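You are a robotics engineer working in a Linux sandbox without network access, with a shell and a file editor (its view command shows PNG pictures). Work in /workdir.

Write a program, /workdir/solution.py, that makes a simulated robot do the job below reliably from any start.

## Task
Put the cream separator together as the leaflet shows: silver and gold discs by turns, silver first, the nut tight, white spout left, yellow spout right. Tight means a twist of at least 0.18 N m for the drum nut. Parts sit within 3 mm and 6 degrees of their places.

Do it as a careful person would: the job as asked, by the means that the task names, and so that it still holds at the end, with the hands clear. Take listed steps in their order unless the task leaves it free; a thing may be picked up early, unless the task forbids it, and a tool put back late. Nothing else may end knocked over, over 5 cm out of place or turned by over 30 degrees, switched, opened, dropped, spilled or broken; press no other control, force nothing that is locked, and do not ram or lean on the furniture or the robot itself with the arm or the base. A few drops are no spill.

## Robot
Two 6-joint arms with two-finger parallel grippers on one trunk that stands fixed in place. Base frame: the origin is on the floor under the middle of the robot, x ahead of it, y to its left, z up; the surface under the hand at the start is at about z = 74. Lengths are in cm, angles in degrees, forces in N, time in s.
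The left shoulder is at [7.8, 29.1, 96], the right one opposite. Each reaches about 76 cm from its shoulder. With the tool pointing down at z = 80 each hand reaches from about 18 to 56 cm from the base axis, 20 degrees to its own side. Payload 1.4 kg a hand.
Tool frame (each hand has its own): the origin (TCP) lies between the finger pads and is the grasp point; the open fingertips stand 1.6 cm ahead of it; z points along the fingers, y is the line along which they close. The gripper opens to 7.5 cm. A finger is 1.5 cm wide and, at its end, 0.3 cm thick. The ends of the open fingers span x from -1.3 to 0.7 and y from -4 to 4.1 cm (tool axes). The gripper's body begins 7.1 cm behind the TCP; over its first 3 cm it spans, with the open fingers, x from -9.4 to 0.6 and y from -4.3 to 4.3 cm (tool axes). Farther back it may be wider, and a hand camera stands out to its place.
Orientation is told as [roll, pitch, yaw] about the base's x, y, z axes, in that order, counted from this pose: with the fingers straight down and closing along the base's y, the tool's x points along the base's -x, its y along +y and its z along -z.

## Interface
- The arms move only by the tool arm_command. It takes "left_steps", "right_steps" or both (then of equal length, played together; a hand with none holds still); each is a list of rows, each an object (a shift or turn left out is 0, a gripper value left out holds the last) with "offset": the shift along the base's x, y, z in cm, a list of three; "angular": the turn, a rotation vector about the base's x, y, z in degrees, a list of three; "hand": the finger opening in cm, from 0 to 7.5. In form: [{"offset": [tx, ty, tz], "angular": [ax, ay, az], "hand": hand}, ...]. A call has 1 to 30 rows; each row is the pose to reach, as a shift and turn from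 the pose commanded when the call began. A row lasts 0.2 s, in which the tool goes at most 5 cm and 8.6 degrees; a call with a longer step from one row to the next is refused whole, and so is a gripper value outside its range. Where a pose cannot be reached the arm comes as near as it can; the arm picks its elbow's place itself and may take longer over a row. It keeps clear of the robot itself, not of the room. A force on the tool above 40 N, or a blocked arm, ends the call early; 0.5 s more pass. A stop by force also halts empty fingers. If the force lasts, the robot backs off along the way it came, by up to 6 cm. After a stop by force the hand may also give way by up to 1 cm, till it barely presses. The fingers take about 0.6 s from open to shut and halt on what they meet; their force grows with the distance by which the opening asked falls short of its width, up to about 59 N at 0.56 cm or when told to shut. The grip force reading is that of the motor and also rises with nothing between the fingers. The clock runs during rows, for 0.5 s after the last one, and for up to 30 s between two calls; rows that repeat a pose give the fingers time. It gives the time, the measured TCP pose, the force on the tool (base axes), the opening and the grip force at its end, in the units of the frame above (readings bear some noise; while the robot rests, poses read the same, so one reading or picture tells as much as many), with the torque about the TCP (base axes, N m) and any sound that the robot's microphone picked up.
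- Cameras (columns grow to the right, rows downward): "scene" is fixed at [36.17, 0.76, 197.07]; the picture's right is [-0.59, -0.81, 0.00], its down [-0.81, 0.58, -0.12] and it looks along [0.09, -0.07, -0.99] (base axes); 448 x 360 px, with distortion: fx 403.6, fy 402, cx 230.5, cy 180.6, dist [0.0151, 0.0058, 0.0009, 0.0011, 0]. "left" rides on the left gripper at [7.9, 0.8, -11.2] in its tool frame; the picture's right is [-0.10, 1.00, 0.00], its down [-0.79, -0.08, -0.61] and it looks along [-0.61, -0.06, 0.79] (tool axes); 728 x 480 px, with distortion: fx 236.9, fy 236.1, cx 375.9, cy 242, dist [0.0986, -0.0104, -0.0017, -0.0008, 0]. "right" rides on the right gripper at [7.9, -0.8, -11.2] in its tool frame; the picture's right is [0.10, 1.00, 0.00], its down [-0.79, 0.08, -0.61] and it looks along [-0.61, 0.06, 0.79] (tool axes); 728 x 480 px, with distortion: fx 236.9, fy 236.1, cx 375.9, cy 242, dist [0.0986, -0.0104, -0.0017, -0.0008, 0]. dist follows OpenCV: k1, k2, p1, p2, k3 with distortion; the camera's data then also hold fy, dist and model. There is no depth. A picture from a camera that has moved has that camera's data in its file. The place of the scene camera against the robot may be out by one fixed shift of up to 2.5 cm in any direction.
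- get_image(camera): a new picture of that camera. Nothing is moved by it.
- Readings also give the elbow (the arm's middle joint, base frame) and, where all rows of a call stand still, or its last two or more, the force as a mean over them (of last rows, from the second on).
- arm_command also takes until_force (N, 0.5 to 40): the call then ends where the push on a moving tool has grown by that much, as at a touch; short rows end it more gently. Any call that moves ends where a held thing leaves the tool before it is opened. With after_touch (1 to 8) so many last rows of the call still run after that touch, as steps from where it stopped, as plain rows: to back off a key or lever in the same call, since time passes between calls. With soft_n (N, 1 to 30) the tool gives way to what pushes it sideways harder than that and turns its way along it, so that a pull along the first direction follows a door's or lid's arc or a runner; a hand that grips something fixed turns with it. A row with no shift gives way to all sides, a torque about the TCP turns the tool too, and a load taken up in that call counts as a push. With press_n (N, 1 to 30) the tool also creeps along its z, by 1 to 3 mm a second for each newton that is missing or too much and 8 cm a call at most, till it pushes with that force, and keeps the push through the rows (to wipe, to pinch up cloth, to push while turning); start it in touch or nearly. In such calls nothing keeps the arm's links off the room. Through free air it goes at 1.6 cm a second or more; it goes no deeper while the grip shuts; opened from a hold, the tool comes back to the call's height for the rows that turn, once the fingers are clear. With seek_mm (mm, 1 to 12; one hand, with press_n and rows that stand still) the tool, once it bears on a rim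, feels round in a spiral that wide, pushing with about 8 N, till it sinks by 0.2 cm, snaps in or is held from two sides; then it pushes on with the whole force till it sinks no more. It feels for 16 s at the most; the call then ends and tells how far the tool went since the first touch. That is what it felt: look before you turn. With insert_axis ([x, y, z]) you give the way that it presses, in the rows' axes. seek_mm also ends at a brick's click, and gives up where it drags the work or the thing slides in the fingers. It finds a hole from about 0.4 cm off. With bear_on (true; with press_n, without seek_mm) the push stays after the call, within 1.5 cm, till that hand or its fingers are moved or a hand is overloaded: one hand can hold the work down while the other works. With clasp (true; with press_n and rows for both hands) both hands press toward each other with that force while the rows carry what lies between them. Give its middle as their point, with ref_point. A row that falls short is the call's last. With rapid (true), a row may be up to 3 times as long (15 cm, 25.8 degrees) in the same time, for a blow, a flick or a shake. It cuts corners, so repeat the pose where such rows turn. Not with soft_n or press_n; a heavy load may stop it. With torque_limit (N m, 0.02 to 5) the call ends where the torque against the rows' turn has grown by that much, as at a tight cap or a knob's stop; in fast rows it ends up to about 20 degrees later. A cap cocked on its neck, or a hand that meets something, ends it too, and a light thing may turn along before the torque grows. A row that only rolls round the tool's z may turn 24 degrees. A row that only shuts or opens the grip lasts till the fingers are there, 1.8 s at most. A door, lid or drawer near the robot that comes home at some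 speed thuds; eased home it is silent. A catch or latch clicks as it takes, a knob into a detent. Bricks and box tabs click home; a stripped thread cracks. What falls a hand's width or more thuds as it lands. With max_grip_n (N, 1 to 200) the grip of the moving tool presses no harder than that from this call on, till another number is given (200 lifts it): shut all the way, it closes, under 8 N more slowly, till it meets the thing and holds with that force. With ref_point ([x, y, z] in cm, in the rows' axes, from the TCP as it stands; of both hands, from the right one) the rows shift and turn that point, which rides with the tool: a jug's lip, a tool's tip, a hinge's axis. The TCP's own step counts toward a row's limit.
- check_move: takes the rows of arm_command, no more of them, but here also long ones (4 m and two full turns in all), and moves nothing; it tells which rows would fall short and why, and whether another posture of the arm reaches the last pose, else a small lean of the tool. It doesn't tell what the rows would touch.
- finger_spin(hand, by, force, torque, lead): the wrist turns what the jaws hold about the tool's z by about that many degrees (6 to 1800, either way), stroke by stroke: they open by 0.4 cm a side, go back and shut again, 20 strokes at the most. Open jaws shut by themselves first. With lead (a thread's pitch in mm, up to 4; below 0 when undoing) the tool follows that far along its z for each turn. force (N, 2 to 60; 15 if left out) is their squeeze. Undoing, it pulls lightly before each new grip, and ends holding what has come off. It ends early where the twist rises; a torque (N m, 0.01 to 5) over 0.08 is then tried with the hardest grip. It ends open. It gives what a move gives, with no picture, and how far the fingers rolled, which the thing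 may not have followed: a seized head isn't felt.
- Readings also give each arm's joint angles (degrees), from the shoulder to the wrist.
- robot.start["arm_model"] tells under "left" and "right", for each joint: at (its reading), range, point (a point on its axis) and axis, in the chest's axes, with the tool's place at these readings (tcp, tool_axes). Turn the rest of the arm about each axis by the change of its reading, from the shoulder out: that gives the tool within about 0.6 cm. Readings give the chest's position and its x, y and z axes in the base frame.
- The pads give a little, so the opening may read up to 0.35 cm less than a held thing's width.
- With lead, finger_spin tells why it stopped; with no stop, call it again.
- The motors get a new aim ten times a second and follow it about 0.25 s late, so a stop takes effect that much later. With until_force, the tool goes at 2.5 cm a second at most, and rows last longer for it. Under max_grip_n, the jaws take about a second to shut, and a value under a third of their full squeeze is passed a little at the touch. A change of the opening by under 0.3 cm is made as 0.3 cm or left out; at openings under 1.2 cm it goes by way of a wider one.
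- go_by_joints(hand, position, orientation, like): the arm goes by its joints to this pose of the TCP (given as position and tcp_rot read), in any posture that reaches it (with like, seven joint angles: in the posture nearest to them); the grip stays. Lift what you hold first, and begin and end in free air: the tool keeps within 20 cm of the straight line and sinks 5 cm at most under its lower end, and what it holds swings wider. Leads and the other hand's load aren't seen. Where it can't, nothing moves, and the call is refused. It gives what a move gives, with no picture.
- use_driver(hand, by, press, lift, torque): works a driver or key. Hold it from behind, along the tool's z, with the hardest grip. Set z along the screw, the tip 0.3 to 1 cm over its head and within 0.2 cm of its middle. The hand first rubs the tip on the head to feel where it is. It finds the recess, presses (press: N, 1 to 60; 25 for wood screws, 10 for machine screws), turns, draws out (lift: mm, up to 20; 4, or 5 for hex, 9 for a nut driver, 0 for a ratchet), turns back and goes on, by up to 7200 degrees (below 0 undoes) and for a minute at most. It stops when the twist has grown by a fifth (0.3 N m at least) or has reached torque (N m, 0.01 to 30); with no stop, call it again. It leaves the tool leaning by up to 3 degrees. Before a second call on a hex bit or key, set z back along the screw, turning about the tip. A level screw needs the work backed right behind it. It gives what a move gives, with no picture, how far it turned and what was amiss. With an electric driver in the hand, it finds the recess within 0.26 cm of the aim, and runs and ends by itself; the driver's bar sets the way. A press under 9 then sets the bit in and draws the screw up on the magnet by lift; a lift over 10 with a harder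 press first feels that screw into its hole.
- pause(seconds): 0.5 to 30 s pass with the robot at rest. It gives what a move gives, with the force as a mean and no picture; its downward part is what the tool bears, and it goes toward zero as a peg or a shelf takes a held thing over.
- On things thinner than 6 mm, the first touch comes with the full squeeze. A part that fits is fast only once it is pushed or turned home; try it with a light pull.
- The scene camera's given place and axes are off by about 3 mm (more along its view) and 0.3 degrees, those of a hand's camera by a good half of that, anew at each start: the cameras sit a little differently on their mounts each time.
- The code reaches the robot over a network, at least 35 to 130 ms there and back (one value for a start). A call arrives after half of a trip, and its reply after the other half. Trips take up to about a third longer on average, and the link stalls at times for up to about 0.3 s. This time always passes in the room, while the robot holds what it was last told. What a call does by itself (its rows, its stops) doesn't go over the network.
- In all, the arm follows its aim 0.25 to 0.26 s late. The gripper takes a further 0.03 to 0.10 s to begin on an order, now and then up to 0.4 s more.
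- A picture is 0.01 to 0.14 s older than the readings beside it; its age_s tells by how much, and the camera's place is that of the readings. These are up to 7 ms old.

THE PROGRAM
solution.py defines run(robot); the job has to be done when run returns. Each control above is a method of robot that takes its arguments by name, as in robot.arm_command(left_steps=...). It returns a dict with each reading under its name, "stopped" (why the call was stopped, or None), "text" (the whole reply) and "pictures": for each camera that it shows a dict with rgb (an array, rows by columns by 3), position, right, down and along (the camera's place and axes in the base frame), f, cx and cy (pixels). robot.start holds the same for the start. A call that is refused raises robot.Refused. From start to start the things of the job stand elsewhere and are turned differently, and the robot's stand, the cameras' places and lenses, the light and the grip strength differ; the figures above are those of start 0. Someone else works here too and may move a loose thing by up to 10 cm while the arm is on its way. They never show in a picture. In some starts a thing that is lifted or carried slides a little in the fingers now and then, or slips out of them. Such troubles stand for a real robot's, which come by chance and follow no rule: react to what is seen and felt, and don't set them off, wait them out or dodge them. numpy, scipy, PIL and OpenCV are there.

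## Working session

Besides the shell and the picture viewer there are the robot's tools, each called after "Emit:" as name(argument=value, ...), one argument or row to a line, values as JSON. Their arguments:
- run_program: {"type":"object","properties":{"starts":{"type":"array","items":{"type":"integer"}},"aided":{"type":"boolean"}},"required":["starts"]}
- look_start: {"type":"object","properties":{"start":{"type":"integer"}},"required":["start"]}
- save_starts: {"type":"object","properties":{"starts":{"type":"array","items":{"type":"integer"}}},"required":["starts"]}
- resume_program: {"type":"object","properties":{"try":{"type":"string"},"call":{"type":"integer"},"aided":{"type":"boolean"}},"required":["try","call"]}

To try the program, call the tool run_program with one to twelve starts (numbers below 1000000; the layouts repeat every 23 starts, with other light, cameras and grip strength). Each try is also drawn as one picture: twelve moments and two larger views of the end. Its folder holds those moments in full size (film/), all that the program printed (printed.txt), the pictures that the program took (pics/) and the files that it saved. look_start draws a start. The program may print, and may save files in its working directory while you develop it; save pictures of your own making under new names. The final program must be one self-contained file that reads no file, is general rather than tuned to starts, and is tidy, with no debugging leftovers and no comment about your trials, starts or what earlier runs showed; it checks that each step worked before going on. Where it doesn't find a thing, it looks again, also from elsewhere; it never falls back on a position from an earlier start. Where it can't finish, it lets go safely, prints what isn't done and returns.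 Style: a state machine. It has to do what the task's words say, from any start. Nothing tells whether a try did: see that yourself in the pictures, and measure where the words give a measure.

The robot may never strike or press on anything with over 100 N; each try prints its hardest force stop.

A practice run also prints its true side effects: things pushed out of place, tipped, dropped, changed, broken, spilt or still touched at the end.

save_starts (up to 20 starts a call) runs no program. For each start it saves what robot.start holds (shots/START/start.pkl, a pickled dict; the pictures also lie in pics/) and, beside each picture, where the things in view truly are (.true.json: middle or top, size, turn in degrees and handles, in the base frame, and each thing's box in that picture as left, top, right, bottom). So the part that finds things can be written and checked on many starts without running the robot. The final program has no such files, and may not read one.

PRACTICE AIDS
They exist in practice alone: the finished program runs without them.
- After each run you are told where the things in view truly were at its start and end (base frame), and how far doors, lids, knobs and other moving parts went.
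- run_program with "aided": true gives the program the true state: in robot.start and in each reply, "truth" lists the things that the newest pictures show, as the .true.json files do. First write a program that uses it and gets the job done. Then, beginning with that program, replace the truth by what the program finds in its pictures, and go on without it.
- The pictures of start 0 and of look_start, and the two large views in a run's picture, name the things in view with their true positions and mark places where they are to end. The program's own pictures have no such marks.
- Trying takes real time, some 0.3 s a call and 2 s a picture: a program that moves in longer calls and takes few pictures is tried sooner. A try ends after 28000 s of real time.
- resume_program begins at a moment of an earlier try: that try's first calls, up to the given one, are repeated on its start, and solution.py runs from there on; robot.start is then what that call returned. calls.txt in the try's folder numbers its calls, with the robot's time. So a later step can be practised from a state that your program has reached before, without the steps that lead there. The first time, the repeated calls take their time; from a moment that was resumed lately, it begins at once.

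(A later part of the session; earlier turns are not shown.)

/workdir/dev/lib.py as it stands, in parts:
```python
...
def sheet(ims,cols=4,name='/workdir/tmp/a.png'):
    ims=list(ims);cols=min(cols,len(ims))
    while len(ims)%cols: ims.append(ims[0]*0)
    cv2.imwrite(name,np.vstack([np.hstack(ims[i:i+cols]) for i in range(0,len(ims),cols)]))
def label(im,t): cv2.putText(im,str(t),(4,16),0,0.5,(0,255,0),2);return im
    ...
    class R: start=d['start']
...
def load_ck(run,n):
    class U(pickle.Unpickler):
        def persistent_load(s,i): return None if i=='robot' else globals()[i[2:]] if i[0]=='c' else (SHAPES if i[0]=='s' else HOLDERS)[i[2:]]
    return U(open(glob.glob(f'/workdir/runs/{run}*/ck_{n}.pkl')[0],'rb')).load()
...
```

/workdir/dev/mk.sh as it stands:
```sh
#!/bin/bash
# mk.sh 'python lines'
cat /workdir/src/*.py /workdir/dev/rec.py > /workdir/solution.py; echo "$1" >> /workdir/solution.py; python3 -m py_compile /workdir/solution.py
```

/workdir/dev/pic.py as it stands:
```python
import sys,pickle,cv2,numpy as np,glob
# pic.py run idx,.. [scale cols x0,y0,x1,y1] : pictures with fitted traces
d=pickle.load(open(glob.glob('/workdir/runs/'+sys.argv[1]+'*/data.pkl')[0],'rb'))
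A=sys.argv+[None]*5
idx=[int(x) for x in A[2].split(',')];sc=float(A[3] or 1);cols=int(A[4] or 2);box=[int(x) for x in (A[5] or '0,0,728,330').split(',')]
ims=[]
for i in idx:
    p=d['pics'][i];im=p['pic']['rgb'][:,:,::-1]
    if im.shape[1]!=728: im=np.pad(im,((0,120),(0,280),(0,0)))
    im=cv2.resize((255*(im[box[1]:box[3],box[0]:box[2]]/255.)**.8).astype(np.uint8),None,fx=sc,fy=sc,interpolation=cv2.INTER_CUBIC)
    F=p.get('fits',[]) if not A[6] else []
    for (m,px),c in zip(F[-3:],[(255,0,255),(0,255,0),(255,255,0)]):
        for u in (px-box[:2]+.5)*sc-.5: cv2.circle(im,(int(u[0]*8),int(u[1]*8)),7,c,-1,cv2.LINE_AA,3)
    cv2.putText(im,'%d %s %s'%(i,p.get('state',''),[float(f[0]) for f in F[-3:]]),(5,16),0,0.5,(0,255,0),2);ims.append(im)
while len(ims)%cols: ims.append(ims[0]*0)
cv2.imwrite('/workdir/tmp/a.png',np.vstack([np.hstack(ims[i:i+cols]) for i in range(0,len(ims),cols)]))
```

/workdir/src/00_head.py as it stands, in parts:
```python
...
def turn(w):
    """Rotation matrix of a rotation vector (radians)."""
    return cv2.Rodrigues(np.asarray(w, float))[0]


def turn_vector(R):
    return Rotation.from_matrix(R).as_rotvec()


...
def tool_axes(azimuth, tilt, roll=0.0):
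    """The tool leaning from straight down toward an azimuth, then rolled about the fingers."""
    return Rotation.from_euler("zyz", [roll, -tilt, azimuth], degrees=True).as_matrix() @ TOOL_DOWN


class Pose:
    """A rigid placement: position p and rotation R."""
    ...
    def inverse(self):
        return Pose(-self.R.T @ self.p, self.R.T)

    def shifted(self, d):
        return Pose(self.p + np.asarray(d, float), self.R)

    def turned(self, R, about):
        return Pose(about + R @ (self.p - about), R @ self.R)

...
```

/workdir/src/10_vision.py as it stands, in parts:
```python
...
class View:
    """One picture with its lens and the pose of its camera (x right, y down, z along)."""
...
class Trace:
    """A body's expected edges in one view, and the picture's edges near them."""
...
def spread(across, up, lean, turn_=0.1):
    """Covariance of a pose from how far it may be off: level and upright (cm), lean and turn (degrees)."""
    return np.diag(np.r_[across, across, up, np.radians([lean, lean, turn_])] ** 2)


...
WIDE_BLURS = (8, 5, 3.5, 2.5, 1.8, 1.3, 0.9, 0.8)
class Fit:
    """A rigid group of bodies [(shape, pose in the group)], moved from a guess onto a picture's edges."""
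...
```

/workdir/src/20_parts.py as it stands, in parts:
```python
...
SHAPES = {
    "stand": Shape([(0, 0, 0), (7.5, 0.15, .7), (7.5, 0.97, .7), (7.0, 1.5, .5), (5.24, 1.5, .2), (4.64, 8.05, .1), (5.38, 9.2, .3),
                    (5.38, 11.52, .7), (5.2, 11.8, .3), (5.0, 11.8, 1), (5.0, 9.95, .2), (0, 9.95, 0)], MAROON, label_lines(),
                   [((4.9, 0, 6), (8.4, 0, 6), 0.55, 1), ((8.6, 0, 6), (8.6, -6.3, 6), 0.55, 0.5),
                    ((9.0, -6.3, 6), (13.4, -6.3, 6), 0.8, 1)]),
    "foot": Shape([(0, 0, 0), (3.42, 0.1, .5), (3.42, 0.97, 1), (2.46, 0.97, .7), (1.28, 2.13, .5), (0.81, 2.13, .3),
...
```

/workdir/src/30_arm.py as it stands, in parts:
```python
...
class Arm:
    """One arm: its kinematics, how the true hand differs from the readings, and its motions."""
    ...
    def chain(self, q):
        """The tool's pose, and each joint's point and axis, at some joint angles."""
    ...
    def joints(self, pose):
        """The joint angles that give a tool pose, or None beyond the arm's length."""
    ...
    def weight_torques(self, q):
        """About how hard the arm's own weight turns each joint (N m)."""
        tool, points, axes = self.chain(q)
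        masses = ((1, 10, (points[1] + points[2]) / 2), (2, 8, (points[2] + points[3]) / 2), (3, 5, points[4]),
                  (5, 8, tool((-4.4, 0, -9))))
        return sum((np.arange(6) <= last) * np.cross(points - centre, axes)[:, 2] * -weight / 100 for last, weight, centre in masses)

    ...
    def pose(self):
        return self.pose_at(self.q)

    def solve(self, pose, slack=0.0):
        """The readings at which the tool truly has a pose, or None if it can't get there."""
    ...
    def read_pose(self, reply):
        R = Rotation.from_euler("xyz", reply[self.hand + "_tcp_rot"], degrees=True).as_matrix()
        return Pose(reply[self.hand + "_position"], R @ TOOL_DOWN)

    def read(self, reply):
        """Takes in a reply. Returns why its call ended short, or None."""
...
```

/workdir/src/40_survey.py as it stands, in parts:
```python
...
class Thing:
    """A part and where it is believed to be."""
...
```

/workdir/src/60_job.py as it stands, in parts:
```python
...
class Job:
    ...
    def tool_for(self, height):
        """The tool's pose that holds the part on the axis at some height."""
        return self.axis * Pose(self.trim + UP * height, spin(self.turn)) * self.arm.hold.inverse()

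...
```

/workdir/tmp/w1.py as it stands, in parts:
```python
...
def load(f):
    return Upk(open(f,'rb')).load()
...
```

View /workdir/tmp/a.png

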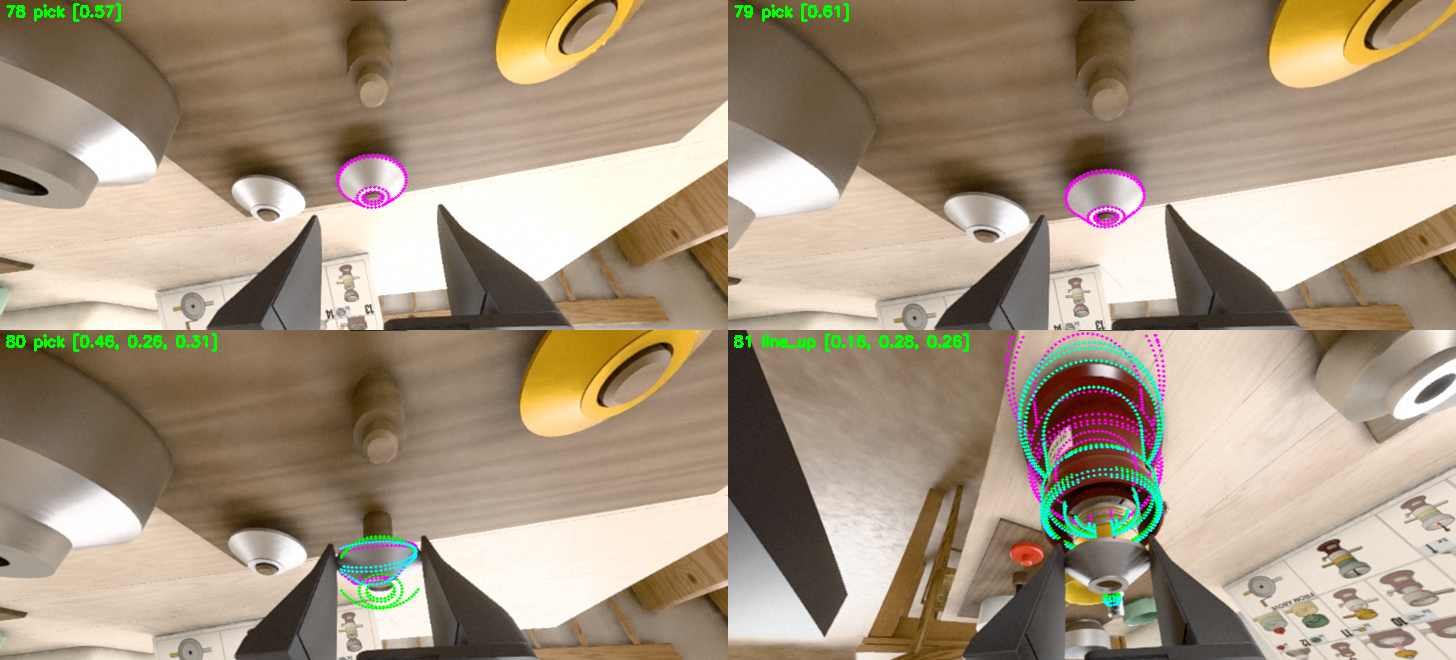

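```bash
cd /workdir; python3 - <<'E'
import pickle,numpy as np
np.set_printoptions(suppress=True, linewidth=200, precision=2)
d=pickle.load(open('runs/035_start13/data.pkl','rb'))
base=set(d['log'][355][2])
for i in range(344,359):
    n,k,r=d['log'][i]
    if n!='arm_command': continue
    rows=k.get('left_steps')
    print(i+1,len(rows),np.array(rows[-1]['offset']),np.array(rows[-1]['angular']),r.get('left_position'),r.get('left_tcp_rot'),r['left_joint angles'],r['time'],{x:r[x] for x in r if x not in base})
for row in d['log'][355][1]['left_steps'][::3]: print(np.array(row['offset']),np.array(row['angular']))
print(d['start']['arm_model']['left']['range'])
E
```

```text
346 20 [ 23.4   28.54 -12.05] [-0.9  -5.66 40.16] [59.73, 24.24, 81.97] [0.0, -20.3, -2.5] [6.2, 59.9, 0.0, 51.2, 48.7, 91.3, 3.5] 533.6 {}
347 2 [0. 0. 0.] [0. 0. 0.] [59.79, 24.13, 82.0] [0.0, -20.4, -2.7] [6.3, 59.9, 0.0, 51.2, 48.6, 91.3, 3.5] 534.6 {}
349 5 [ 1.48 -0.65 -2.96] [-1.29 -0.58  0.45] [61.31, 23.76, 79.12] [-0.8, -20.8, -2.5] [6.3, 66.6, 0.0, 44.9, 47.7, 90.6, 3.5] 536.3 {}
351 4 [ 0.87  0.19 -2.63] [ 0.43  1.61 -0.29] [62.27, 23.69, 76.54] [-0.7, -20.0, -2.6] [6.3, 74.3, 0.0, 35.2, 50.5, 90.6, 3.5] 538.3 {}
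352 2 [0. 0. 0.] [0. 0. 0.] [62.31, 23.72, 76.19] [-0.6, -19.7, -2.6] [6.3, 75.5, 0.0, 33.5, 51.3, 90.6, 3.5] 540.3 {}
353 6 [-0.18  0.1   3.67] [0.35 0.33 0.14] [62.38, 23.73, 79.84] [-0.6, -19.9, -2.5] [6.3, 74.5, 0.0, 27.2, 58.3, 90.6, 3.5] 542.1 {}
354 3 [-0.03  0.02  0.1 ] [0.03 0.19 0.09] [61.99, 23.79, 79.93] [-0.5, -18.8, -2.5] [6.2, 75.7, 0.0, 24.4, 61.1, 90.7, 3.5] 543.3 {}
356 30 [-24.9  -28.77  14.37] [  0.46  -5.19 -44.65] [36.45, -4.19, 93.92] [2.3, -21.0, -48.3] [49.2, 32.3, 0.0, 72.3, 54.5, 92.6, 0.9] 550.4 {}
358 1 [-0.89  0.97  0.26] [ 2.33  1.95 -0.06] [35.89, -3.62, 94.29] [2.3, -19.1, -48.4] [49.2, 32.3, 0.0, 71.2, 57.5, 92.5, 0.8] 551.6 {}
359 3 [-0.56  0.57  0.03] [ 1.44  1.28 -0.1 ] [35.71, -3.27, 94.34] [2.3, -18.1, -48.4] [49.1, 32.3, 0.0, 71.0, 58.7, 92.5, 0.7] 552.8 {}
[ 0.46 -0.04  2.14] [-0.18 -1.85  0.04]
[ 1.61 -0.16  7.96] [-0.84 -7.81  0.04]
[-0.04 -5.87 10.4 ] [-0.38 -9.08 -6.65]
[ -2.75 -11.3   12.7 ] [ -0.62  -9.85 -12.99]
[ -6.19 -16.19  14.82] [ -0.94 -10.62 -19.33]
[-10.25 -20.44  16.75] [ -1.34 -11.4  -25.66]
[-14.81 -23.96  18.44] [ -1.83 -12.18 -31.97]
[-19.72 -26.69  19.89] [ -2.4  -12.96 -38.27]
[-24.82 -28.62  21.08] [ -3.06 -13.73 -44.56]
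[-24.9  -28.77  14.37] [  0.46  -5.19 -44.65]
[[-148.0, 173.0], [-88.0, 118.0], [0.0, 0.0], [2.0, 175.0], [-88.0, 88.0], [2.0, 178.0], [-118.0, 118.0]]
```

```bash
cd /workdir; python3 - <<'E'
import pickle,numpy as np
np.set_printoptions(suppress=True, linewidth=200, precision=2)
d=pickle.load(open('runs/035_start13/data.pkl','rb'))
for i,p in enumerate(d['pics'][:112]):
    if p['state']=='line_up':
        r=p['read'];print(i,p['call'],r['left_position'],r['left_tcp_rot'],r['left_joint angles'],p['tool'][0],[t[1] for t in p['things'] if t[0]=='stand'],p['pic'].get('age_s'))
E
python3 dev/pic.py 035_start13 76,81 2 2 200,0,560,330 x
```

```text
41 168 [37.58, -5.6, 92.69] [1.6, -15.1, -20.2] [49.0, 46.2, 0.0, 51.1, 70.1, 98.6, 28.1] [36.95 -6.91 93.19] [array([37.54, -7.4 , 74.17])] 0.037
42 172 [37.96, -5.83, 92.99] [1.2, -15.5, -19.6] [48.7, 47.1, 0.0, 48.8, 71.0, 98.5, 28.3] [37.33 -7.14 93.51] [array([37.63, -7.47, 74.17])] 0.033
48 198 [37.94, -6.21, 95.41] [-0.8, -14.9, -45.4] [48.3, 49.1, 0.0, 39.8, 76.2, 90.0, 2.8] [37.42 -7.57 95.95] [array([37.44, -7.54, 74.17])] 0.025
49 202 [38.19, -6.05, 95.5] [-1.1, -14.2, -44.8] [47.8, 51.0, 0.0, 36.1, 78.7, 89.6, 2.9] [37.68 -7.4  96.01] [array([37.66, -7.48, 74.17])] 0.04
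54 228 [37.54, -6.0, 95.36] [-0.9, -14.9, -48.4] [48.5, 47.2, 0.0, 43.4, 74.5, 89.1, 0.1] [37.02 -7.38 95.9 ] [array([37.48, -7.54, 74.17])] 0.039
55 232 [38.01, -5.93, 95.45] [-1.4, -15.6, -48.2] [47.8, 47.2, 0.0, 43.2, 74.1, 88.4, -0.4] [37.51 -7.29 96.02] [array([37.7 , -7.41, 74.17])] 0.021
60 256 [37.63, -5.82, 95.14] [-0.8, -15.1, -46.8] [48.3, 46.3, 0.0, 45.4, 73.2, 89.5, 1.4] [37.11 -7.18 95.69] [array([37.62, -7.41, 74.17])] 0.047
65 281 [37.81, -5.61, 95.0] [-0.8, -14.9, -47.3] [47.9, 46.4, 0.0, 45.6, 73.1, 89.4, 0.7] [37.31 -6.97 95.55] [array([37.56, -7.45, 74.17])] 0.049
70 308 [37.59, -5.53, 95.26] [-0.6, -15.2, -46.5] [48.1, 45.3, 0.0, 46.9, 72.6, 89.8, 1.5] [37.08 -6.89 95.82] [array([37.62, -7.42, 74.17])] 0.044
71 310 [37.94, -5.61, 95.25] [-1.2, -15.7, -46.1] [47.7, 45.5, 0.0, 46.6, 72.1, 89.2, 1.6] [37.44 -6.96 95.83] [array([37.68, -7.37, 74.17])] 0.042
76 334 [37.95, -6.04, 95.27] [-0.1, -15.5, -43.1] [48.5, 47.2, 0.0, 43.6, 73.7, 91.4, 5.1] [37.42 -7.4  95.83] [array([37.56, -7.5 , 74.17])] 0.045
81 357 [36.45, -4.19, 93.92] [2.3, -21.0, -48.3] [49.2, 32.3, 0.0, 72.3, 54.5, 92.6, 0.9] [35.88 -5.53 94.74] [array([37.51, -7.5 , 74.17])] 0.043
105 424 [37.47, -5.42, 94.91] [-1.8, -25.2, -46.2] [47.8, 31.8, 0.0, 71.8, 51.2, 88.9, 1.5] [36.9  -6.7  95.86] [array([37.51, -7.5 , 74.17])] 0.049
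110 447 [37.45, -6.07, 95.19] [-1.3, -16.0, -46.7] [48.5, 45.2, 0.0, 47.4, 71.4, 89.2, 1.7] [36.92 -7.43 95.78] [array([37.46, -7.53, 74.17])] 0.034
111 450 [37.95, -5.85, 95.32] [-1.4, -15.8, -46.3] [47.8, 46.1, 0.0, 45.5, 72.6, 89.0, 1.5] [37.44 -7.2  95.9 ] [array([37.65, -7.39, 74.17])] 0.032
```

View /workdir/tmp/a.png

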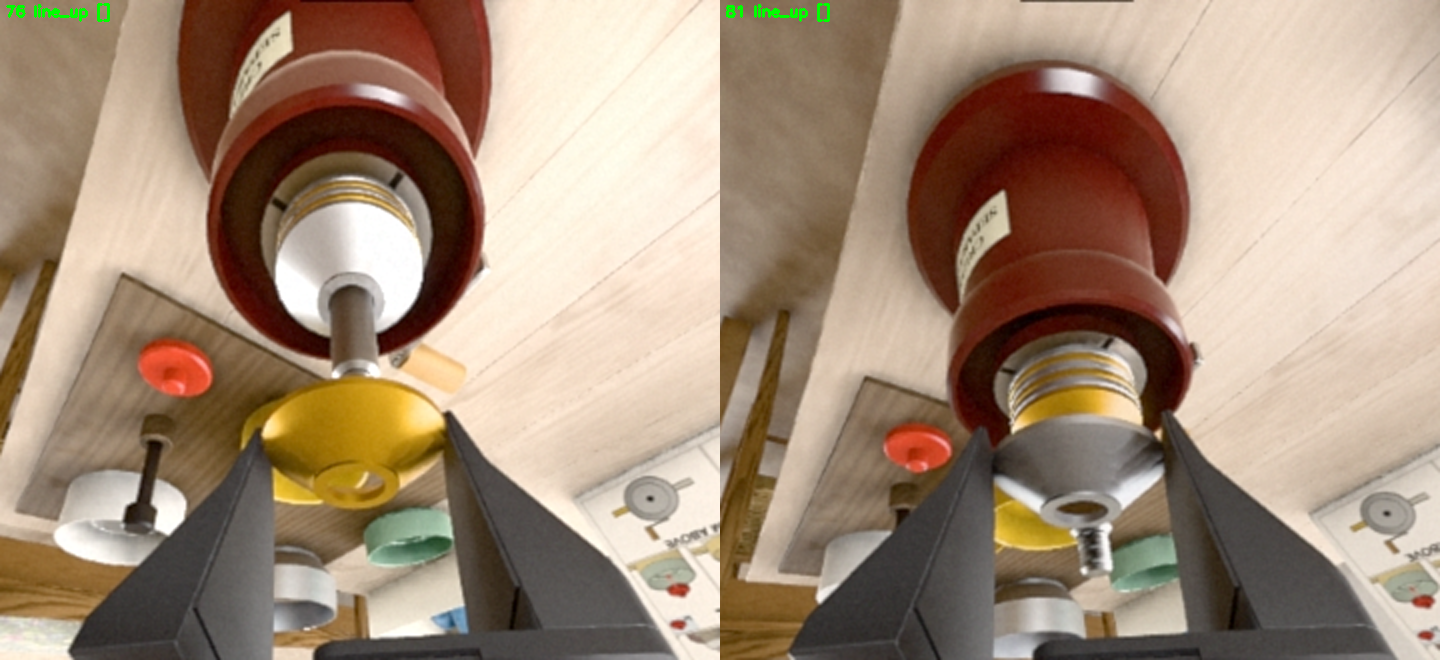

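```bash
cd /workdir; sed -n 60,200p dev/lib.py | cut -c1-260 | grep -n "^def \|^class " ; cat > tmp/c2.py <<'E'
exec(open('/workdir/dev/lib.py').read())
d=pickle.load(open('runs/035_start13/data.pkl','rb'))
p=d['pics'][81];v=View(p['pic'],'left',p['opening']);v.pose=Pose(*p['pose'])
T=[Thing(k,Pose(a,b)) for k,a,b in p['things']]
st=[t for t in T if t.kind=='stand'][0];ft=[t for t in T if t.kind=='foot'][0]
res=[]
for ang in range(-15,16,3):
  for dz in (-2,0,2):
   for dx in (-2,0,2):
    g=st.pose.turned(turn(v.pose.R[:,0]*np.radians(ang)),v.pose.p).shifted(dz*v.pose.R[:,2]+dx*v.pose.R[:,1])
    f=Fit(v,[(st.shape,Pose()),(ft.shape,st.pose.inverse()*ft.pose)],g,spread(2,2,6,1),[],False,WIDE_BLURS)
    res.append((f.match,f))
res.sort(key=lambda r:-r[0])
for m,f in res[:4]:
    tool=st.pose*f.pose.inverse()*Pose(*p['tool'])
    print(m,f.pose.p-st.pose.p,'true tool',tool.p,p['tool'][0],np.degrees(turn_vector(tool.R@p['tool'][1].T)))
E
export OMP_NUM_THREADS=1 OPENBLAS_NUM_THREADS=1; python3 tmp/c2.py
```

```text
11:def evidence(items,shape,px=45,pad=.5,zmin=-.7):
34:def padcat(ims):
36:def rows(R,name='/workdir/tmp/a.png'):
38:def strip(V):
43:def tthings(T):
46:def tbase(t,axis=UP):
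51:def closeups(*a): return list(stream(*a))
52:def stream(runs,states=None):
59:def load_ck(run,n):
63:def note(*a,level=0): print(*['%.2f'%x if isinstance(x,float) else x for x in a])
0.5351382769466877 [ 2.1  -2.72  2.78] true tool [34.47 -4.1  92.38] [35.88 -5.53 94.74] [3.93 2.4  0.86]
0.5290505951757202 [ 2.1  -2.71  2.81] true tool [34.5  -4.1  92.35] [35.88 -5.53 94.74] [3.97 2.42 0.57]
0.5275179011516229 [ 2.1  -2.71  2.82] true tool [34.47 -4.14 92.34] [35.88 -5.53 94.74] [3.98 2.45 1.15]
0.5093905355348565 [ 2.03 -2.64  2.88] true tool [34.29 -3.89 92.17] [35.88 -5.53 94.74] [3.09 1.54 0.56]
```

```bash
cd /workdir; cat > tmp/c3.py <<'E'
exec(open('/workdir/dev/lib.py').read())
for run in sorted(glob.glob('runs/035*')):
  d=pickle.load(open(run+'/data.pkl','rb'))
  class R: start=d['start']
  arms={h:Arm(R,h) for h in('left','right')};E=[]
  for i,p in enumerate(d['pics']):
    a=arms[p['cam']];cam=a.read_pose(p['read'])*a.mount
    E.append((np.linalg.norm(cam.p-p['pic']['position']),i,p['state']))
  print(run,'median %.2f'%np.median([e[0] for e in E]),[(round(e[0],2),e[1],e[2]) for e in sorted(E)[::-1][:8]])
E
python3 tmp/c3.py | sed 's/np.float64//g'
```

```text
runs/035_start13 median 0.07 [((0.2), 8, 'survey'), ((0.19), 106, 'check'), ((0.19), 105, 'line_up'), ((0.18), 181, 'search'), ((0.18), 55, 'line_up'), ((0.17), 90, 'search'), ((0.17), 112, 'check'), ((0.17), 137, 'search')]
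runs/035_start15 median 0.08 [((0.22), 158, 'search'), ((0.2), 176, 'search'), ((0.19), 122, 'search'), ((0.19), 50, 'search'), ((0.18), 86, 'search'), ((0.17), 47, 'search'), ((0.17), 8, 'survey'), ((0.17), 104, 'search')]
runs/035_start3 median 0.07 [((0.2), 134, 'pick'), ((0.2), 132, 'pick'), ((0.19), 125, 'pick'), ((0.19), 128, 'pick'), ((0.18), 130, 'pick'), ((0.18), 124, 'pick'), ((0.17), 133, 'pick'), ((0.17), 127, 'pick')]
runs/035_start4 median 0.09 [((0.23), 97, 'search'), ((0.23), 151, 'search'), ((0.22), 187, 'search'), ((0.22), 8, 'survey'), ((0.21), 35, 'move_stand'), ((0.21), 241, 'search'), ((0.21), 259, 'search'), ((0.2), 123, 'centre')]
runs/035_start6 median 0.09 [((0.23), 150, 'search'), ((0.22), 8, 'survey'), ((0.21), 132, 'search'), ((0.21), 168, 'search'), ((0.21), 78, 'search'), ((0.21), 42, 'search'), ((0.2), 96, 'search'), ((0.19), 60, 'search')]
runs/035_start7 median 0.09 [((0.23), 158, 'search'), ((0.22), 64, 'search'), ((0.21), 119, 'search'), ((0.21), 102, 'search'), ((0.21), 173, 'search'), ((0.21), 140, 'search'), ((0.2), 155, 'search'), ((0.2), 4, 'survey')]
```

```bash
cd /workdir; cat > tmp/c4.py <<'E'
exec(open('/workdir/dev/lib.py').read())
for n in (333,355,356,423):
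    j=load_ck('035_start13',n);a=j.left
    print(n,j.state.__name__,'sent',np.degrees(a.sent),'q',np.degrees(a.q),a.chain(a.sent)[0].p,a.chain(a.q)[0].p,a.pose.p,'hold',a.hold.p,np.degrees(turn_vector(a.hold.R)))
    if j.state.__name__=='line_up': print('  want',j.tool_for(20.5).p,np.degrees(a.solve(j.tool_for(20.5),2.5)))
print(np.degrees(a.offsets),np.degrees(a.flex),a.shift)
E
python3 tmp/c4.py
```

```text
333 line_up sent [48.37 46.84 44.96 73.03 91.22  5.09] q [48.42 47.35 43.32 73.89 91.32  5.13] [37.85 -5.9  94.95] [37.95 -6.04 95.27] [37.42 -7.4  95.83] hold [0.05 0.01 1.1 ] [  29.8  -157.21   -5.53]
  want [37.32 -7.26 95.73] [48.37 46.57 44.96 73.03 91.22  5.09]
355 carry sent [ 6.26 75.12 25.67 60.01 90.68  3.53] q [ 6.25 75.59 24.71 60.9  90.71  3.55] [62.12 23.76 79.95] [61.99 23.79 79.93] [62.11 23.73 80.5 ] hold [-0.91 -0.1   1.37] [  -4.15 -151.29   -3.31]
356 line_up sent [49.11 32.31 71.95 52.18 92.57  0.82] q [49.18 32.21 72.5  54.31 92.61  0.82] [37.22 -5.01 94.32] [36.45 -4.19 93.92] [35.88 -5.53 94.74] hold [-0.91 -0.1   1.37] [  -4.15 -151.29   -3.31]
  want [36.63 -6.34 95.45] [49.11 32.04 71.95 52.18 92.57  0.82]
423 line_up sent [47.94 31.85 72.45 50.48 89.02  1.73] q [47.85 31.74 71.88 51.14 88.9   1.49] [37.45 -5.49 94.59] [37.47 -5.42 94.91] [36.9  -6.7  95.86] hold [-0.28  0.03  1.43] [ -15.66 -148.97    4.77]
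  want [36.88 -6.77 95.77] [47.94 31.58 72.45 50.48 89.02  1.73]
[ 0.27 -0.19 -0.28 -5.13 -0.47 -3.46] [0.   0.05 0.04 0.19 0.   0.  ] [-1.87  0.3   0.46]
```

```bash
cd /workdir; cat > tmp/c5.py <<'E'
exec(open('/workdir/dev/lib.py').read())
d=pickle.load(open('runs/035_start13/data.pkl','rb'))
ims=[]
for i in (76,81,105,82):
  p=d['pics'][i];v=View(p['pic'],'left',p['opening']);v.pose=Pose(*p['pose'])
  im=v.rgb[:330,:,::-1].copy()
  for k,a,b in p['things']:
    t=Trace(v,SHAPES[k],Pose(a,b),2)
    for u in t.pixels: cv2.circle(im,(int(u[0]*8),int(u[1]*8)),6,(255,0,255),-1,cv2.LINE_AA,3)
  ims.append(label(im,i))
sheet(ims,2)
E
python3 tmp/c5.py
```

```text
(no output)
```

View /workdir/tmp/a.png

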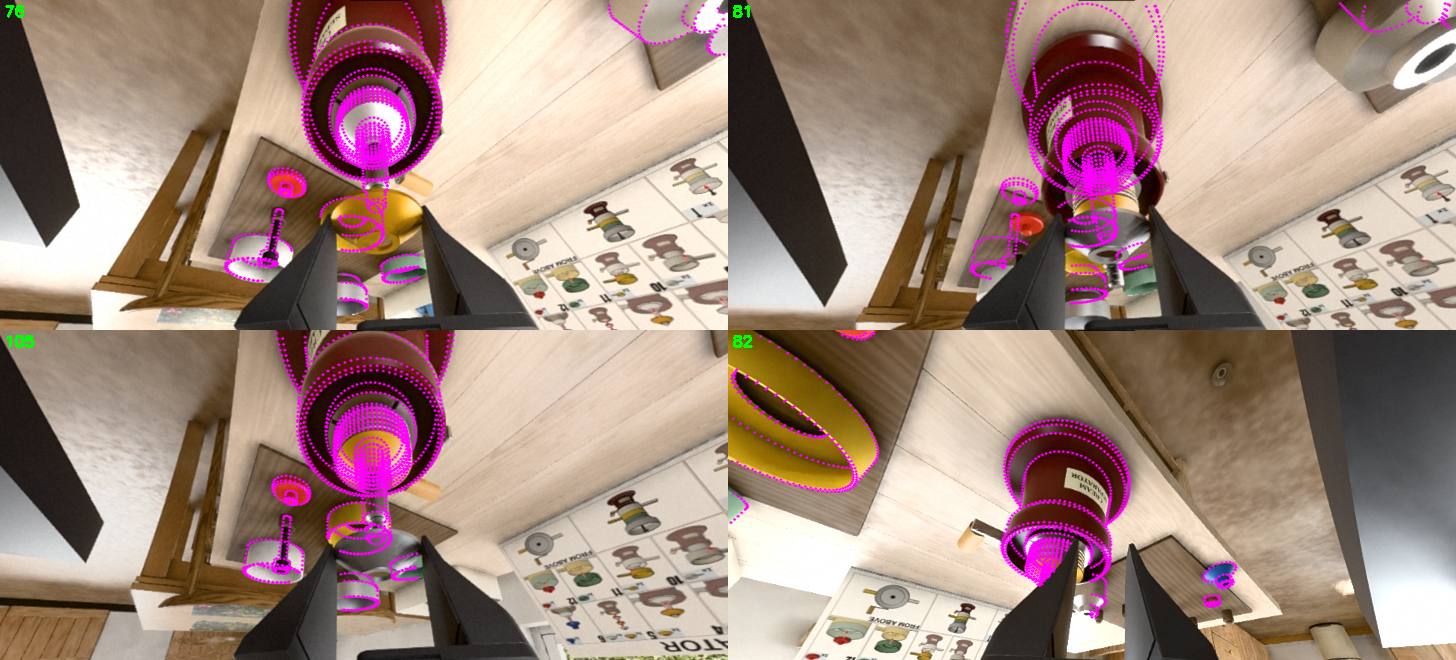

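```bash
cd /workdir; cat > tmp/c6.py <<'E'
exec(open('/workdir/dev/lib.py').read())
j=load_ck('035_start13',356);a=j.left
for tilt in (0,10,20,30,40,50,60):
    q=a.joints(Pose((37,-5,94),tool_axes(-48,tilt)))
    if q is None: continue
    t,p,ax=a.chain(q);print(tilt,np.degrees(q),a.weight_torques(q),'J4 in tool',t.inverse()(p[3]),'J5',t.inverse()(p[4]))
for r in sorted(glob.glob('runs/03[35]*')):
    n=sorted(int(f.split('_')[-1][:-4]) for f in glob.glob(r+'/ck_*'))[0]
    j=load_ck(r[5:],n)
    for a in j.arms: print(r[5:],a.hand[0],np.degrees(a.offsets),np.degrees(a.flex)[1:4],a.shift)
E
python3 tmp/c6.py
```

```text
10 [48.45 50.3  40.73 78.97 90.08  0.44] [ 0.    9.93  4.65  0.47 -0.   -0.  ] J4 in tool [ -4.4    0.01 -24.03] J5 [ -8.34  -0.03 -16.62]
20 [48.48 35.83 66.39 57.78 90.16  0.45] [ 0.    9.03  5.01  0.72 -0.   -0.  ] J4 in tool [ -4.4    0.02 -24.03] J5 [ -8.34  -0.03 -16.62]
30 [48.51 25.77 84.29 39.93 90.25  0.44] [ 0.    8.2   5.22  0.96 -0.   -0.  ] J4 in tool [ -4.4    0.03 -24.03] J5 [ -8.34  -0.03 -16.62]
40 [48.55 17.98 99.26 22.76 90.35  0.42] [ 0.    7.45  5.33  1.16 -0.   -0.  ] J4 in tool [ -4.4    0.04 -24.03] J5 [ -8.34  -0.02 -16.62]
50 [ 48.59  12.26 112.37   5.36  90.45   0.38] [ 0.    6.8   5.34  1.33 -0.   -0.  ] J4 in tool [ -4.4    0.06 -24.03] J5 [ -8.34  -0.02 -16.62]
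60 [ 48.63   8.94 123.91 -12.85  90.54   0.31] [ 0.    6.27  5.21  1.46 -0.   -0.  ] J4 in tool [ -4.4    0.07 -24.03] J5 [ -8.34  -0.02 -16.62]
033_start0 l [-0.06 -0.17 -0.02 -1.34 -0.37  1.79] [0.07 0.03 0.3 ] [-0.36  0.22  0.5 ]
033_start0 r [-0.11  0.24 -0.67 -2.68  0.58  0.83] [0.04 0.06 0.19] [-1.06  0.12  0.47]
033_start1 l [-0.32 -0.05  0.09  0.01 -0.95 -3.6 ] [ 0.09 -0.01  0.29] [ 0.12 -0.06  0.52]
033_start1 r [-0.32  0.48 -0.28 -0.03 -0.67  0.23] [0.04 0.04 0.1 ] [-0.08 -0.13  0.41]
033_start2 l [-0.27 -0.64  0.14 -3.53 -1.91  0.88] [0.08 0.09 0.24] [-0.81  0.6   0.42]
033_start2 r [-0.12  0.01 -0.03  1.09  1.51  2.41] [0.04 0.04 0.19] [0.37 0.29 0.31]
035_start13 l [ 0.27 -0.19 -0.28 -5.13 -0.47 -3.46] [0.05 0.04 0.19] [-1.87  0.3   0.46]
035_start13 r [ 0.25 -0.17 -0.19 -0.78  2.85  2.18] [0.05 0.03 0.13] [-0.32  0.48  0.2 ]
035_start15 l [ 0.22 -0.11  0.01  2.38 -0.   -2.72] [0.06 0.06 0.31] [ 1.08 -0.02  0.28]
035_start15 r [0.25 0.28 0.12 3.75 0.85 1.4 ] [0.05 0.04 0.1 ] [ 1.59 -0.16  0.46]
035_start3 l [-0.25 -0.2   0.39  2.73  0.65  4.76] [0.05 0.04 0.2 ] [1.32 0.04 0.17]
035_start3 r [-0.23 -0.11 -0.58  2.29 -1.24 -0.61] [ 0.04 -0.    0.28] [ 0.73 -0.34 -0.13]
035_start4 l [-0.36 -0.06 -0.06  0.84 -1.8  -0.1 ] [0.1  0.   0.25] [0.43 0.41 0.4 ]
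035_start4 r [-0.34 -0.21 -0.4  -0.41 -0.84  0.  ] [0.05 0.06 0.12] [-0.18 -0.23  0.13]
035_start6 l [-0.43 -0.17 -0.03 -0.24 -1.73 -3.67] [0.08 0.03 0.1 ] [0.04 0.16 0.33]
035_start6 r [-0.4  -0.01  0.04  3.36  0.54  1.04] [0.04 0.07 0.24] [1.4  0.2  0.27]
035_start7 l [-0.15 -0.22 -0.38 -2.74 -2.53  1.9 ] [0.08 0.01 0.2 ] [-0.86  1.    0.24]
035_start7 r [ 0.01 -0.57  0.25  3.78  1.5   1.58] [0.05 0.02 0.2 ] [ 1.48  0.25 -0.12]
```

```bash
cd /workdir; sed -n 354,358p runs/035_start13/calls.txt | cut -c1-150; dev/mk.sh '
RESUME=("035_start13",356)
def HOOK(job):
    a=job.left
    def probe():
        a.look();r=job.robot.pause(seconds=2);a.read(r);print(np.degrees(a.q),a.force);a.look()
        job.robot.get_image(camera="scene")
        for i in range(5):
            r=job.robot.arm_command(left_steps=[{"offset":[0,0,1.2]}]*2);a.read(r);print(np.degrees(a.q),a.pose.p,a.force);a.look()
        return None
    job.state=probe
'
```

```text
354 543.3 s arm_command
355 543.3 s get_image
356 550.4 s arm_command
357 550.4 s get_image
358 551.6 s arm_command
```

Emit:
resume_program(
  try="035_start13",
  call=356,
  aided=true,
)

```text
start 13: the program ran to its end; ended at 559 s after 14 calls; force stops 0; side effects: sep disc6 is still touched; picture: runs/036_start13/film.png
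truly, at the start (base frame, cm): cream separator stand middle [52.0, -7.1, 79.9], turned -179.0 degrees; drum foot middle [41.6, 14.4, 79.6], turned 82.0 degrees; silver cone disc middle [45.7, 33.8, 76.9], turned -90.0 degrees; gold cone disc middle [37.0, 42.5, 76.9], turned -90.0 degrees; silver cone disc middle [62.5, 14.5, 76.9], turned -90.0 degrees; gold cone disc middle [54.4, 33.8, 76.9], turned -90.0 degrees; silver cone disc middle [54.4, 42.5, 76.9], turned -90.0 degrees; gold cone disc middle [45.7, 25.1, 76.9], turned -90.0 degrees; silver cone disc middle [62.5, 23.5, 76.9], turned -90.0 degrees; gold cone disc middle [45.7, 42.5, 76.9], turned -90.0 degrees; silver cone disc middle [54.4, 25.1, 76.9], turned -90.0 degrees; blue neck disc middle [31.1, 24.1, 76.0], turned 89.0 degrees; drum hood middle [52.9, 10.9, 78.4], turned -103.0 degrees; white milk spout middle [39.6, -54.7, 77.6], turned 83.0 degrees; yellow cream spout middle [49.5, -33.2, 77.1], turned -91.0 degrees; float chamber middle [71.7, -38.5, 76.7], turned -98.0 degrees
truly, at the end (base frame, cm): cream separator stand middle [40.3, -7.3, 79.9], turned -86.0 degrees; drum foot middle [37.3, -7.5, 88.8], turned 94.0 degrees; silver cone disc middle [37.4, -7.6, 85.9], turned -138.0 degrees; gold cone disc middle [37.4, -7.6, 86.3], turned -163.0 degrees; silver cone disc middle [62.5, 14.5, 76.9], turned -90.0 degrees; gold cone disc middle [54.4, 33.8, 76.9], turned -90.0 degrees; silver cone disc middle [37.4, -7.5, 87.5], turned -156.0 degrees; gold cone disc middle [37.4, -7.5, 87.1], turned -134.0 degrees; silver cone disc middle [37.6, -8.0, 100.6], turned -141.0 degrees; gold cone disc middle [37.3, -7.5, 87.9], turned -155.0 degrees; silver cone disc middle [37.4, -7.6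, 86.7], turned -133.0 degrees; blue neck disc middle [31.1, 24.1, 76.0], turned 89.0 degrees; drum hood middle [52.9, 10.9, 78.4], turned -103.0 degrees; white milk spout middle [39.6, -54.7, 77.6], turned 83.0 degrees; yellow cream spout middle [49.5, -33.2, 77.1], turned -91.0 degrees; float chamber middle [71.7, -38.5, 76.7], turned -98.0 degrees
[49.16 32.32 71.98 57.23 92.47  0.82] [-4.8  4.5  0.8]
[49.16 32.31 69.67 57.15 92.4   0.8 ] [35.85 -5.56 95.9 ] [-2.9  3.4 -0.8]
[49.02 32.48 66.68 58.36 92.41  0.76] [36.36 -5.98 97.29] [-2.4  1.6 -0.8]
[48.97 32.67 63.4  60.06 92.45  0.8 ] [36.72 -6.32 98.77] [-0.7  1.2 -0.6]
[48.94 33.26 59.5  63.27 92.44  0.77] [ 36.76  -6.33 100.08] [-1.7  1.9 -2.2]
[49.02 34.01 55.44 66.58 92.43  0.75] [ 36.69  -6.35 101.31] [-1.7  1.7 -1.5]
calls 14 pics 8 cpu 1
```

```bash
cd /workdir; cat > tmp/c5.py <<'E'
exec(open('/workdir/dev/lib.py').read())
d=pickle.load(open('runs/036_start13/data.pkl','rb'))
ims=[]
for i in (0,1,3,4,5,6):
  p=d['pics'][i];v=View(p['pic'],'left',p['opening']);v.pose=Pose(*p['pose'])
  im=v.rgb[:330,:,::-1].copy()
  for k,a,b in p['things']:
    if k in('silver','gold'):continue
    t=Trace(v,SHAPES[k],Pose(a,b),2)
    for u in t.pixels[::2]: cv2.circle(im,(int(u[0]*8),int(u[1]*8)),6,(255,0,255),-1,cv2.LINE_AA,3)
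  ims.append(label(im[:,120:610].copy(),i))
sheet(ims,3)
print(d['start']['text'] if 'text' in d['start'] else '')
E
python3 tmp/c5.py | head -12
```

```text
time: 550.4
left_position: [36.47, -4.19, 93.92]
left_tcp_rot: [2.3, -21.0, -48.3]
left_ft_force: [-3.8, 3.5, -0.5]
left_mean force: [-2.04, 2.35, -1.26]
left_torque: [0.06, 0.03, 0.02]
left_grip_width: 5.5
left_gripper_force: 22.5
left_joint angles: [49.2, 32.3, 0.0, 72.3, 54.5, 92.6, 0.9]
left_elbow: [16.51, 17.83, 118.28]
right_position: [27.75, -43.98, 103.1]
right_tcp_rot: [-0.4, -9.3, -32.2]
```

View /workdir/tmp/a.png

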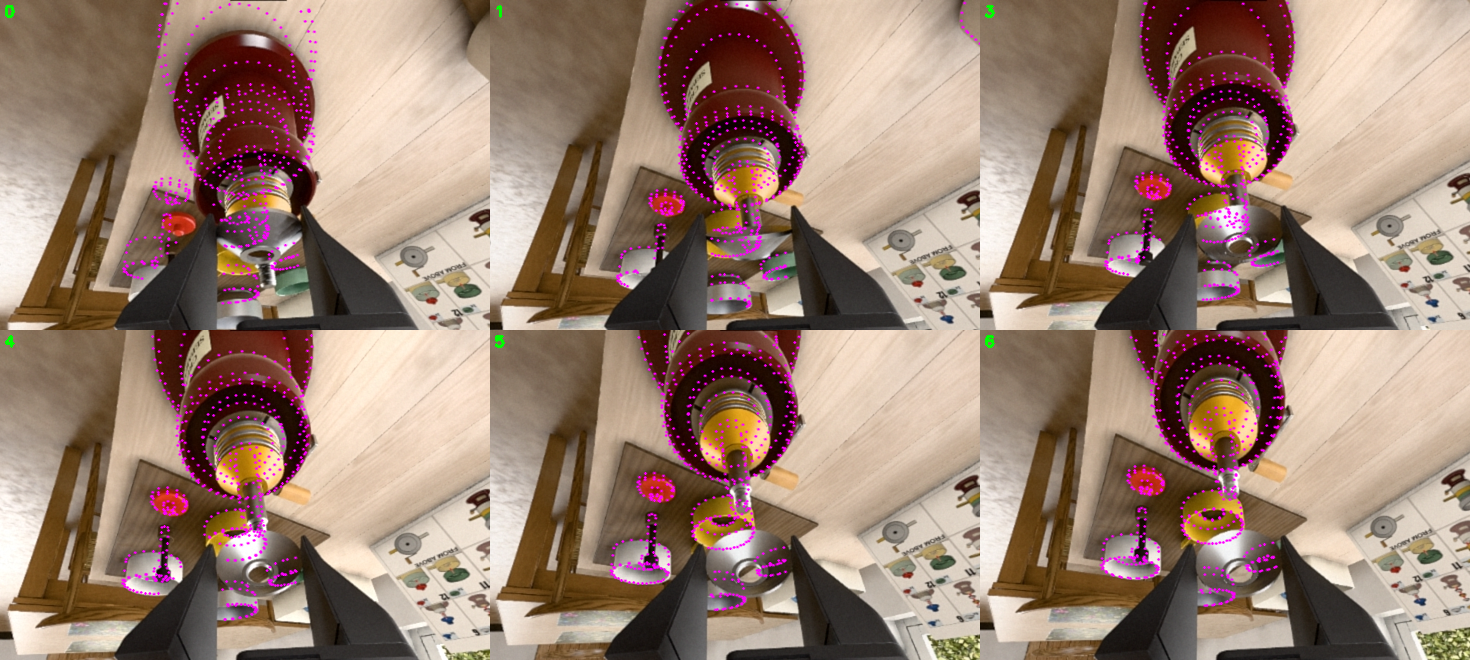

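```bash
cd /workdir; python3 - <<'E'
import pickle,numpy as np
np.set_printoptions(suppress=True, linewidth=200, precision=2)
d=pickle.load(open('runs/035_start13/data.pkl','rb'))
for row in d['log'][355][1]['left_steps'][21:]: print(np.array(row['offset']),np.array(row['angular']))
pickle.dump(d['log'][355][1]['left_steps'],open('tmp/rows.pkl','wb'))
E
dev/mk.sh '
RESUME=("035_start13",355)
def HOOK(job):
    a=job.left
    def probe():
        rows=pickle.load(open("/workdir/tmp/rows.pkl","rb"))
        for r in rows[26:]: r["offset"][2]+=2.0
        r=job.robot.arm_command(left_steps=rows);a.read(r);print(np.degrees(a.q),a.pose.p,a.force);a.look();a.look()
        r=job.robot.pause(seconds=1);a.read(r);print(np.degrees(a.q),a.force);a.look()
        for i in range(3):
            r=job.robot.arm_command(left_steps=[{"offset":[0,0,-0.7]}]*2);a.read(r);print(np.degrees(a.q),a.pose.p,a.force);a.look()
        return None
    job.state=probe
'
```

```text
[-19.72 -26.69  19.89] [ -2.4  -12.96 -38.27]
[-21.4  -27.42  20.32] [ -2.61 -13.22 -40.37]
[-23.11 -28.07  20.71] [ -2.83 -13.48 -42.46]
[-24.82 -28.62  21.08] [ -3.06 -13.73 -44.56]
[-24.93 -28.74  18.55] [ -2.01 -10.08 -44.44]
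[-24.88 -28.8   16.46] [ -0.77  -7.64 -44.55]
[-24.9  -28.77  14.37] [  0.46  -5.19 -44.65]
[-24.9  -28.77  14.37] [  0.46  -5.19 -44.65]
[-24.9  -28.77  14.37] [  0.46  -5.19 -44.65]
```

Emit:
resume_program(
  try="035_start13",
  call=355,
  aided=true,
)

```text
start 13: the program ran to its end; ended at 555 s after 11 calls; force stops 0; side effects: sep disc6 is still touched; picture: runs/037_start13/film.png
truly, at the start (base frame, cm): cream separator stand middle [52.0, -7.1, 79.9], turned -179.0 degrees; drum foot middle [41.6, 14.4, 79.6], turned 82.0 degrees; silver cone disc middle [45.7, 33.8, 76.9], turned -90.0 degrees; gold cone disc middle [37.0, 42.5, 76.9], turned -90.0 degrees; silver cone disc middle [62.5, 14.5, 76.9], turned -90.0 degrees; gold cone disc middle [54.4, 33.8, 76.9], turned -90.0 degrees; silver cone disc middle [54.4, 42.5, 76.9], turned -90.0 degrees; gold cone disc middle [45.7, 25.1, 76.9], turned -90.0 degrees; silver cone disc middle [62.5, 23.5, 76.9], turned -90.0 degrees; gold cone disc middle [45.7, 42.5, 76.9], turned -90.0 degrees; silver cone disc middle [54.4, 25.1, 76.9], turned -90.0 degrees; blue neck disc middle [31.1, 24.1, 76.0], turned 89.0 degrees; drum hood middle [52.9, 10.9, 78.4], turned -103.0 degrees; white milk spout middle [39.6, -54.7, 77.6], turned 83.0 degrees; yellow cream spout middle [49.5, -33.2, 77.1], turned -91.0 degrees; float chamber middle [71.7, -38.5, 76.7], turned -98.0 degrees
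truly, at the end (base frame, cm): cream separator stand middle [40.3, -7.3, 79.9], turned -86.0 degrees; drum foot middle [37.3, -7.5, 88.8], turned 92.0 degrees; silver cone disc middle [37.3, -7.5, 85.9], turned -139.0 degrees; gold cone disc middle [37.3, -7.5, 86.3], turned -164.0 degrees; silver cone disc middle [62.5, 14.5, 76.9], turned -90.0 degrees; gold cone disc middle [54.4, 33.8, 76.9], turned -90.0 degrees; silver cone disc middle [37.3, -7.4, 87.5], turned -157.0 degrees; gold cone disc middle [37.3, -7.4, 87.1], turned -136.0 degrees; silver cone disc middle [37.0, -7.1, 95.2], turned -135.0 degrees; gold cone disc middle [37.3, -7.5, 87.9], turned -156.0 degrees; silver cone disc middle [37.3, -7.4, 86.7], turned -135.0 degrees; blue neck disc middle [31.1, 24.1, 76.0], turned 89.0 degrees; drum hood middle [52.9, 10.9, 78.4], turned -103.0 degrees; white milk spout middle [39.6, -54.7, 77.6], turned 83.0 degrees; yellow cream spout middle [49.5, -33.2, 77.1], turned -91.0 degrees; float chamber middle [71.7, -38.5, 76.7], turned -98.0 degrees
[49.04 31.92 68.23 56.   92.66  1.05] [36.63 -6.23 97.18] [-1.3  2.2 -0.7]
[49.03 31.89 68.02 55.93 92.56  1.03] [-2.1  1.9 -0.2]
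[49.11 31.94 69.26 55.34 92.64  1.02] [36.5  -6.18 96.65] [-0.1  0.   0.9]
[49.01 31.9  71.31 53.53 92.64  1.02] [36.51 -6.06 95.76] [ 1.1 -1.   1. ]
[48.93 31.95 72.64 52.15 92.65  1.04] [36.57 -6.03 95.14] [-1.3  1.4 -1.5]
calls 11 pics 6 cpu 1
```

```bash
cd /workdir; sed -i 's/036_start13/037_start13/; s/(0,1,3,4,5,6)/(0,1,2,3,4,5)/' tmp/c5.py; python3 tmp/c5.py | head -1
```

```text
taken
```

View /workdir/tmp/a.png

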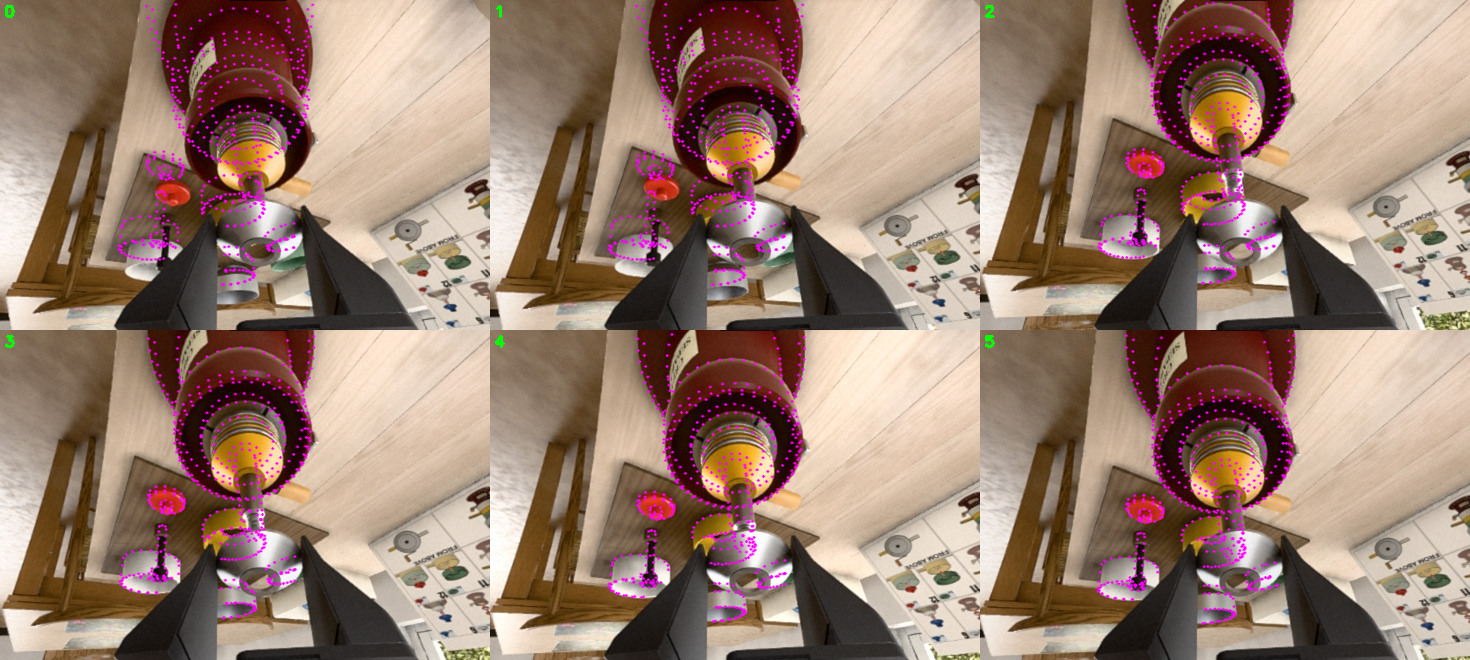

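```bash
cd /workdir; dev/mk.sh '
RESUME=("035_start13",355)
def HOOK(job):
    a=job.left
    def probe():
        rows=pickle.load(open("/workdir/tmp/rows.pkl","rb"))
        r=job.robot.arm_command(left_steps=rows[:25]+rows[24:25]*2);a.read(r);print(np.degrees(a.q),a.pose.p,a.force);a.look()
        r=job.robot.pause(seconds=1);a.read(r);print(np.degrees(a.q),a.force);a.look()
        a.take_up()
        top=a.q.copy()
        for k in range(2):
            a.follow([top-np.radians([0,8,0,0,0,0])],2.2,hold=2);a.look()
            a.follow([top],2.2,hold=2);a.look()
        return None
    job.state=probe
'
```

```text
(no output)
```

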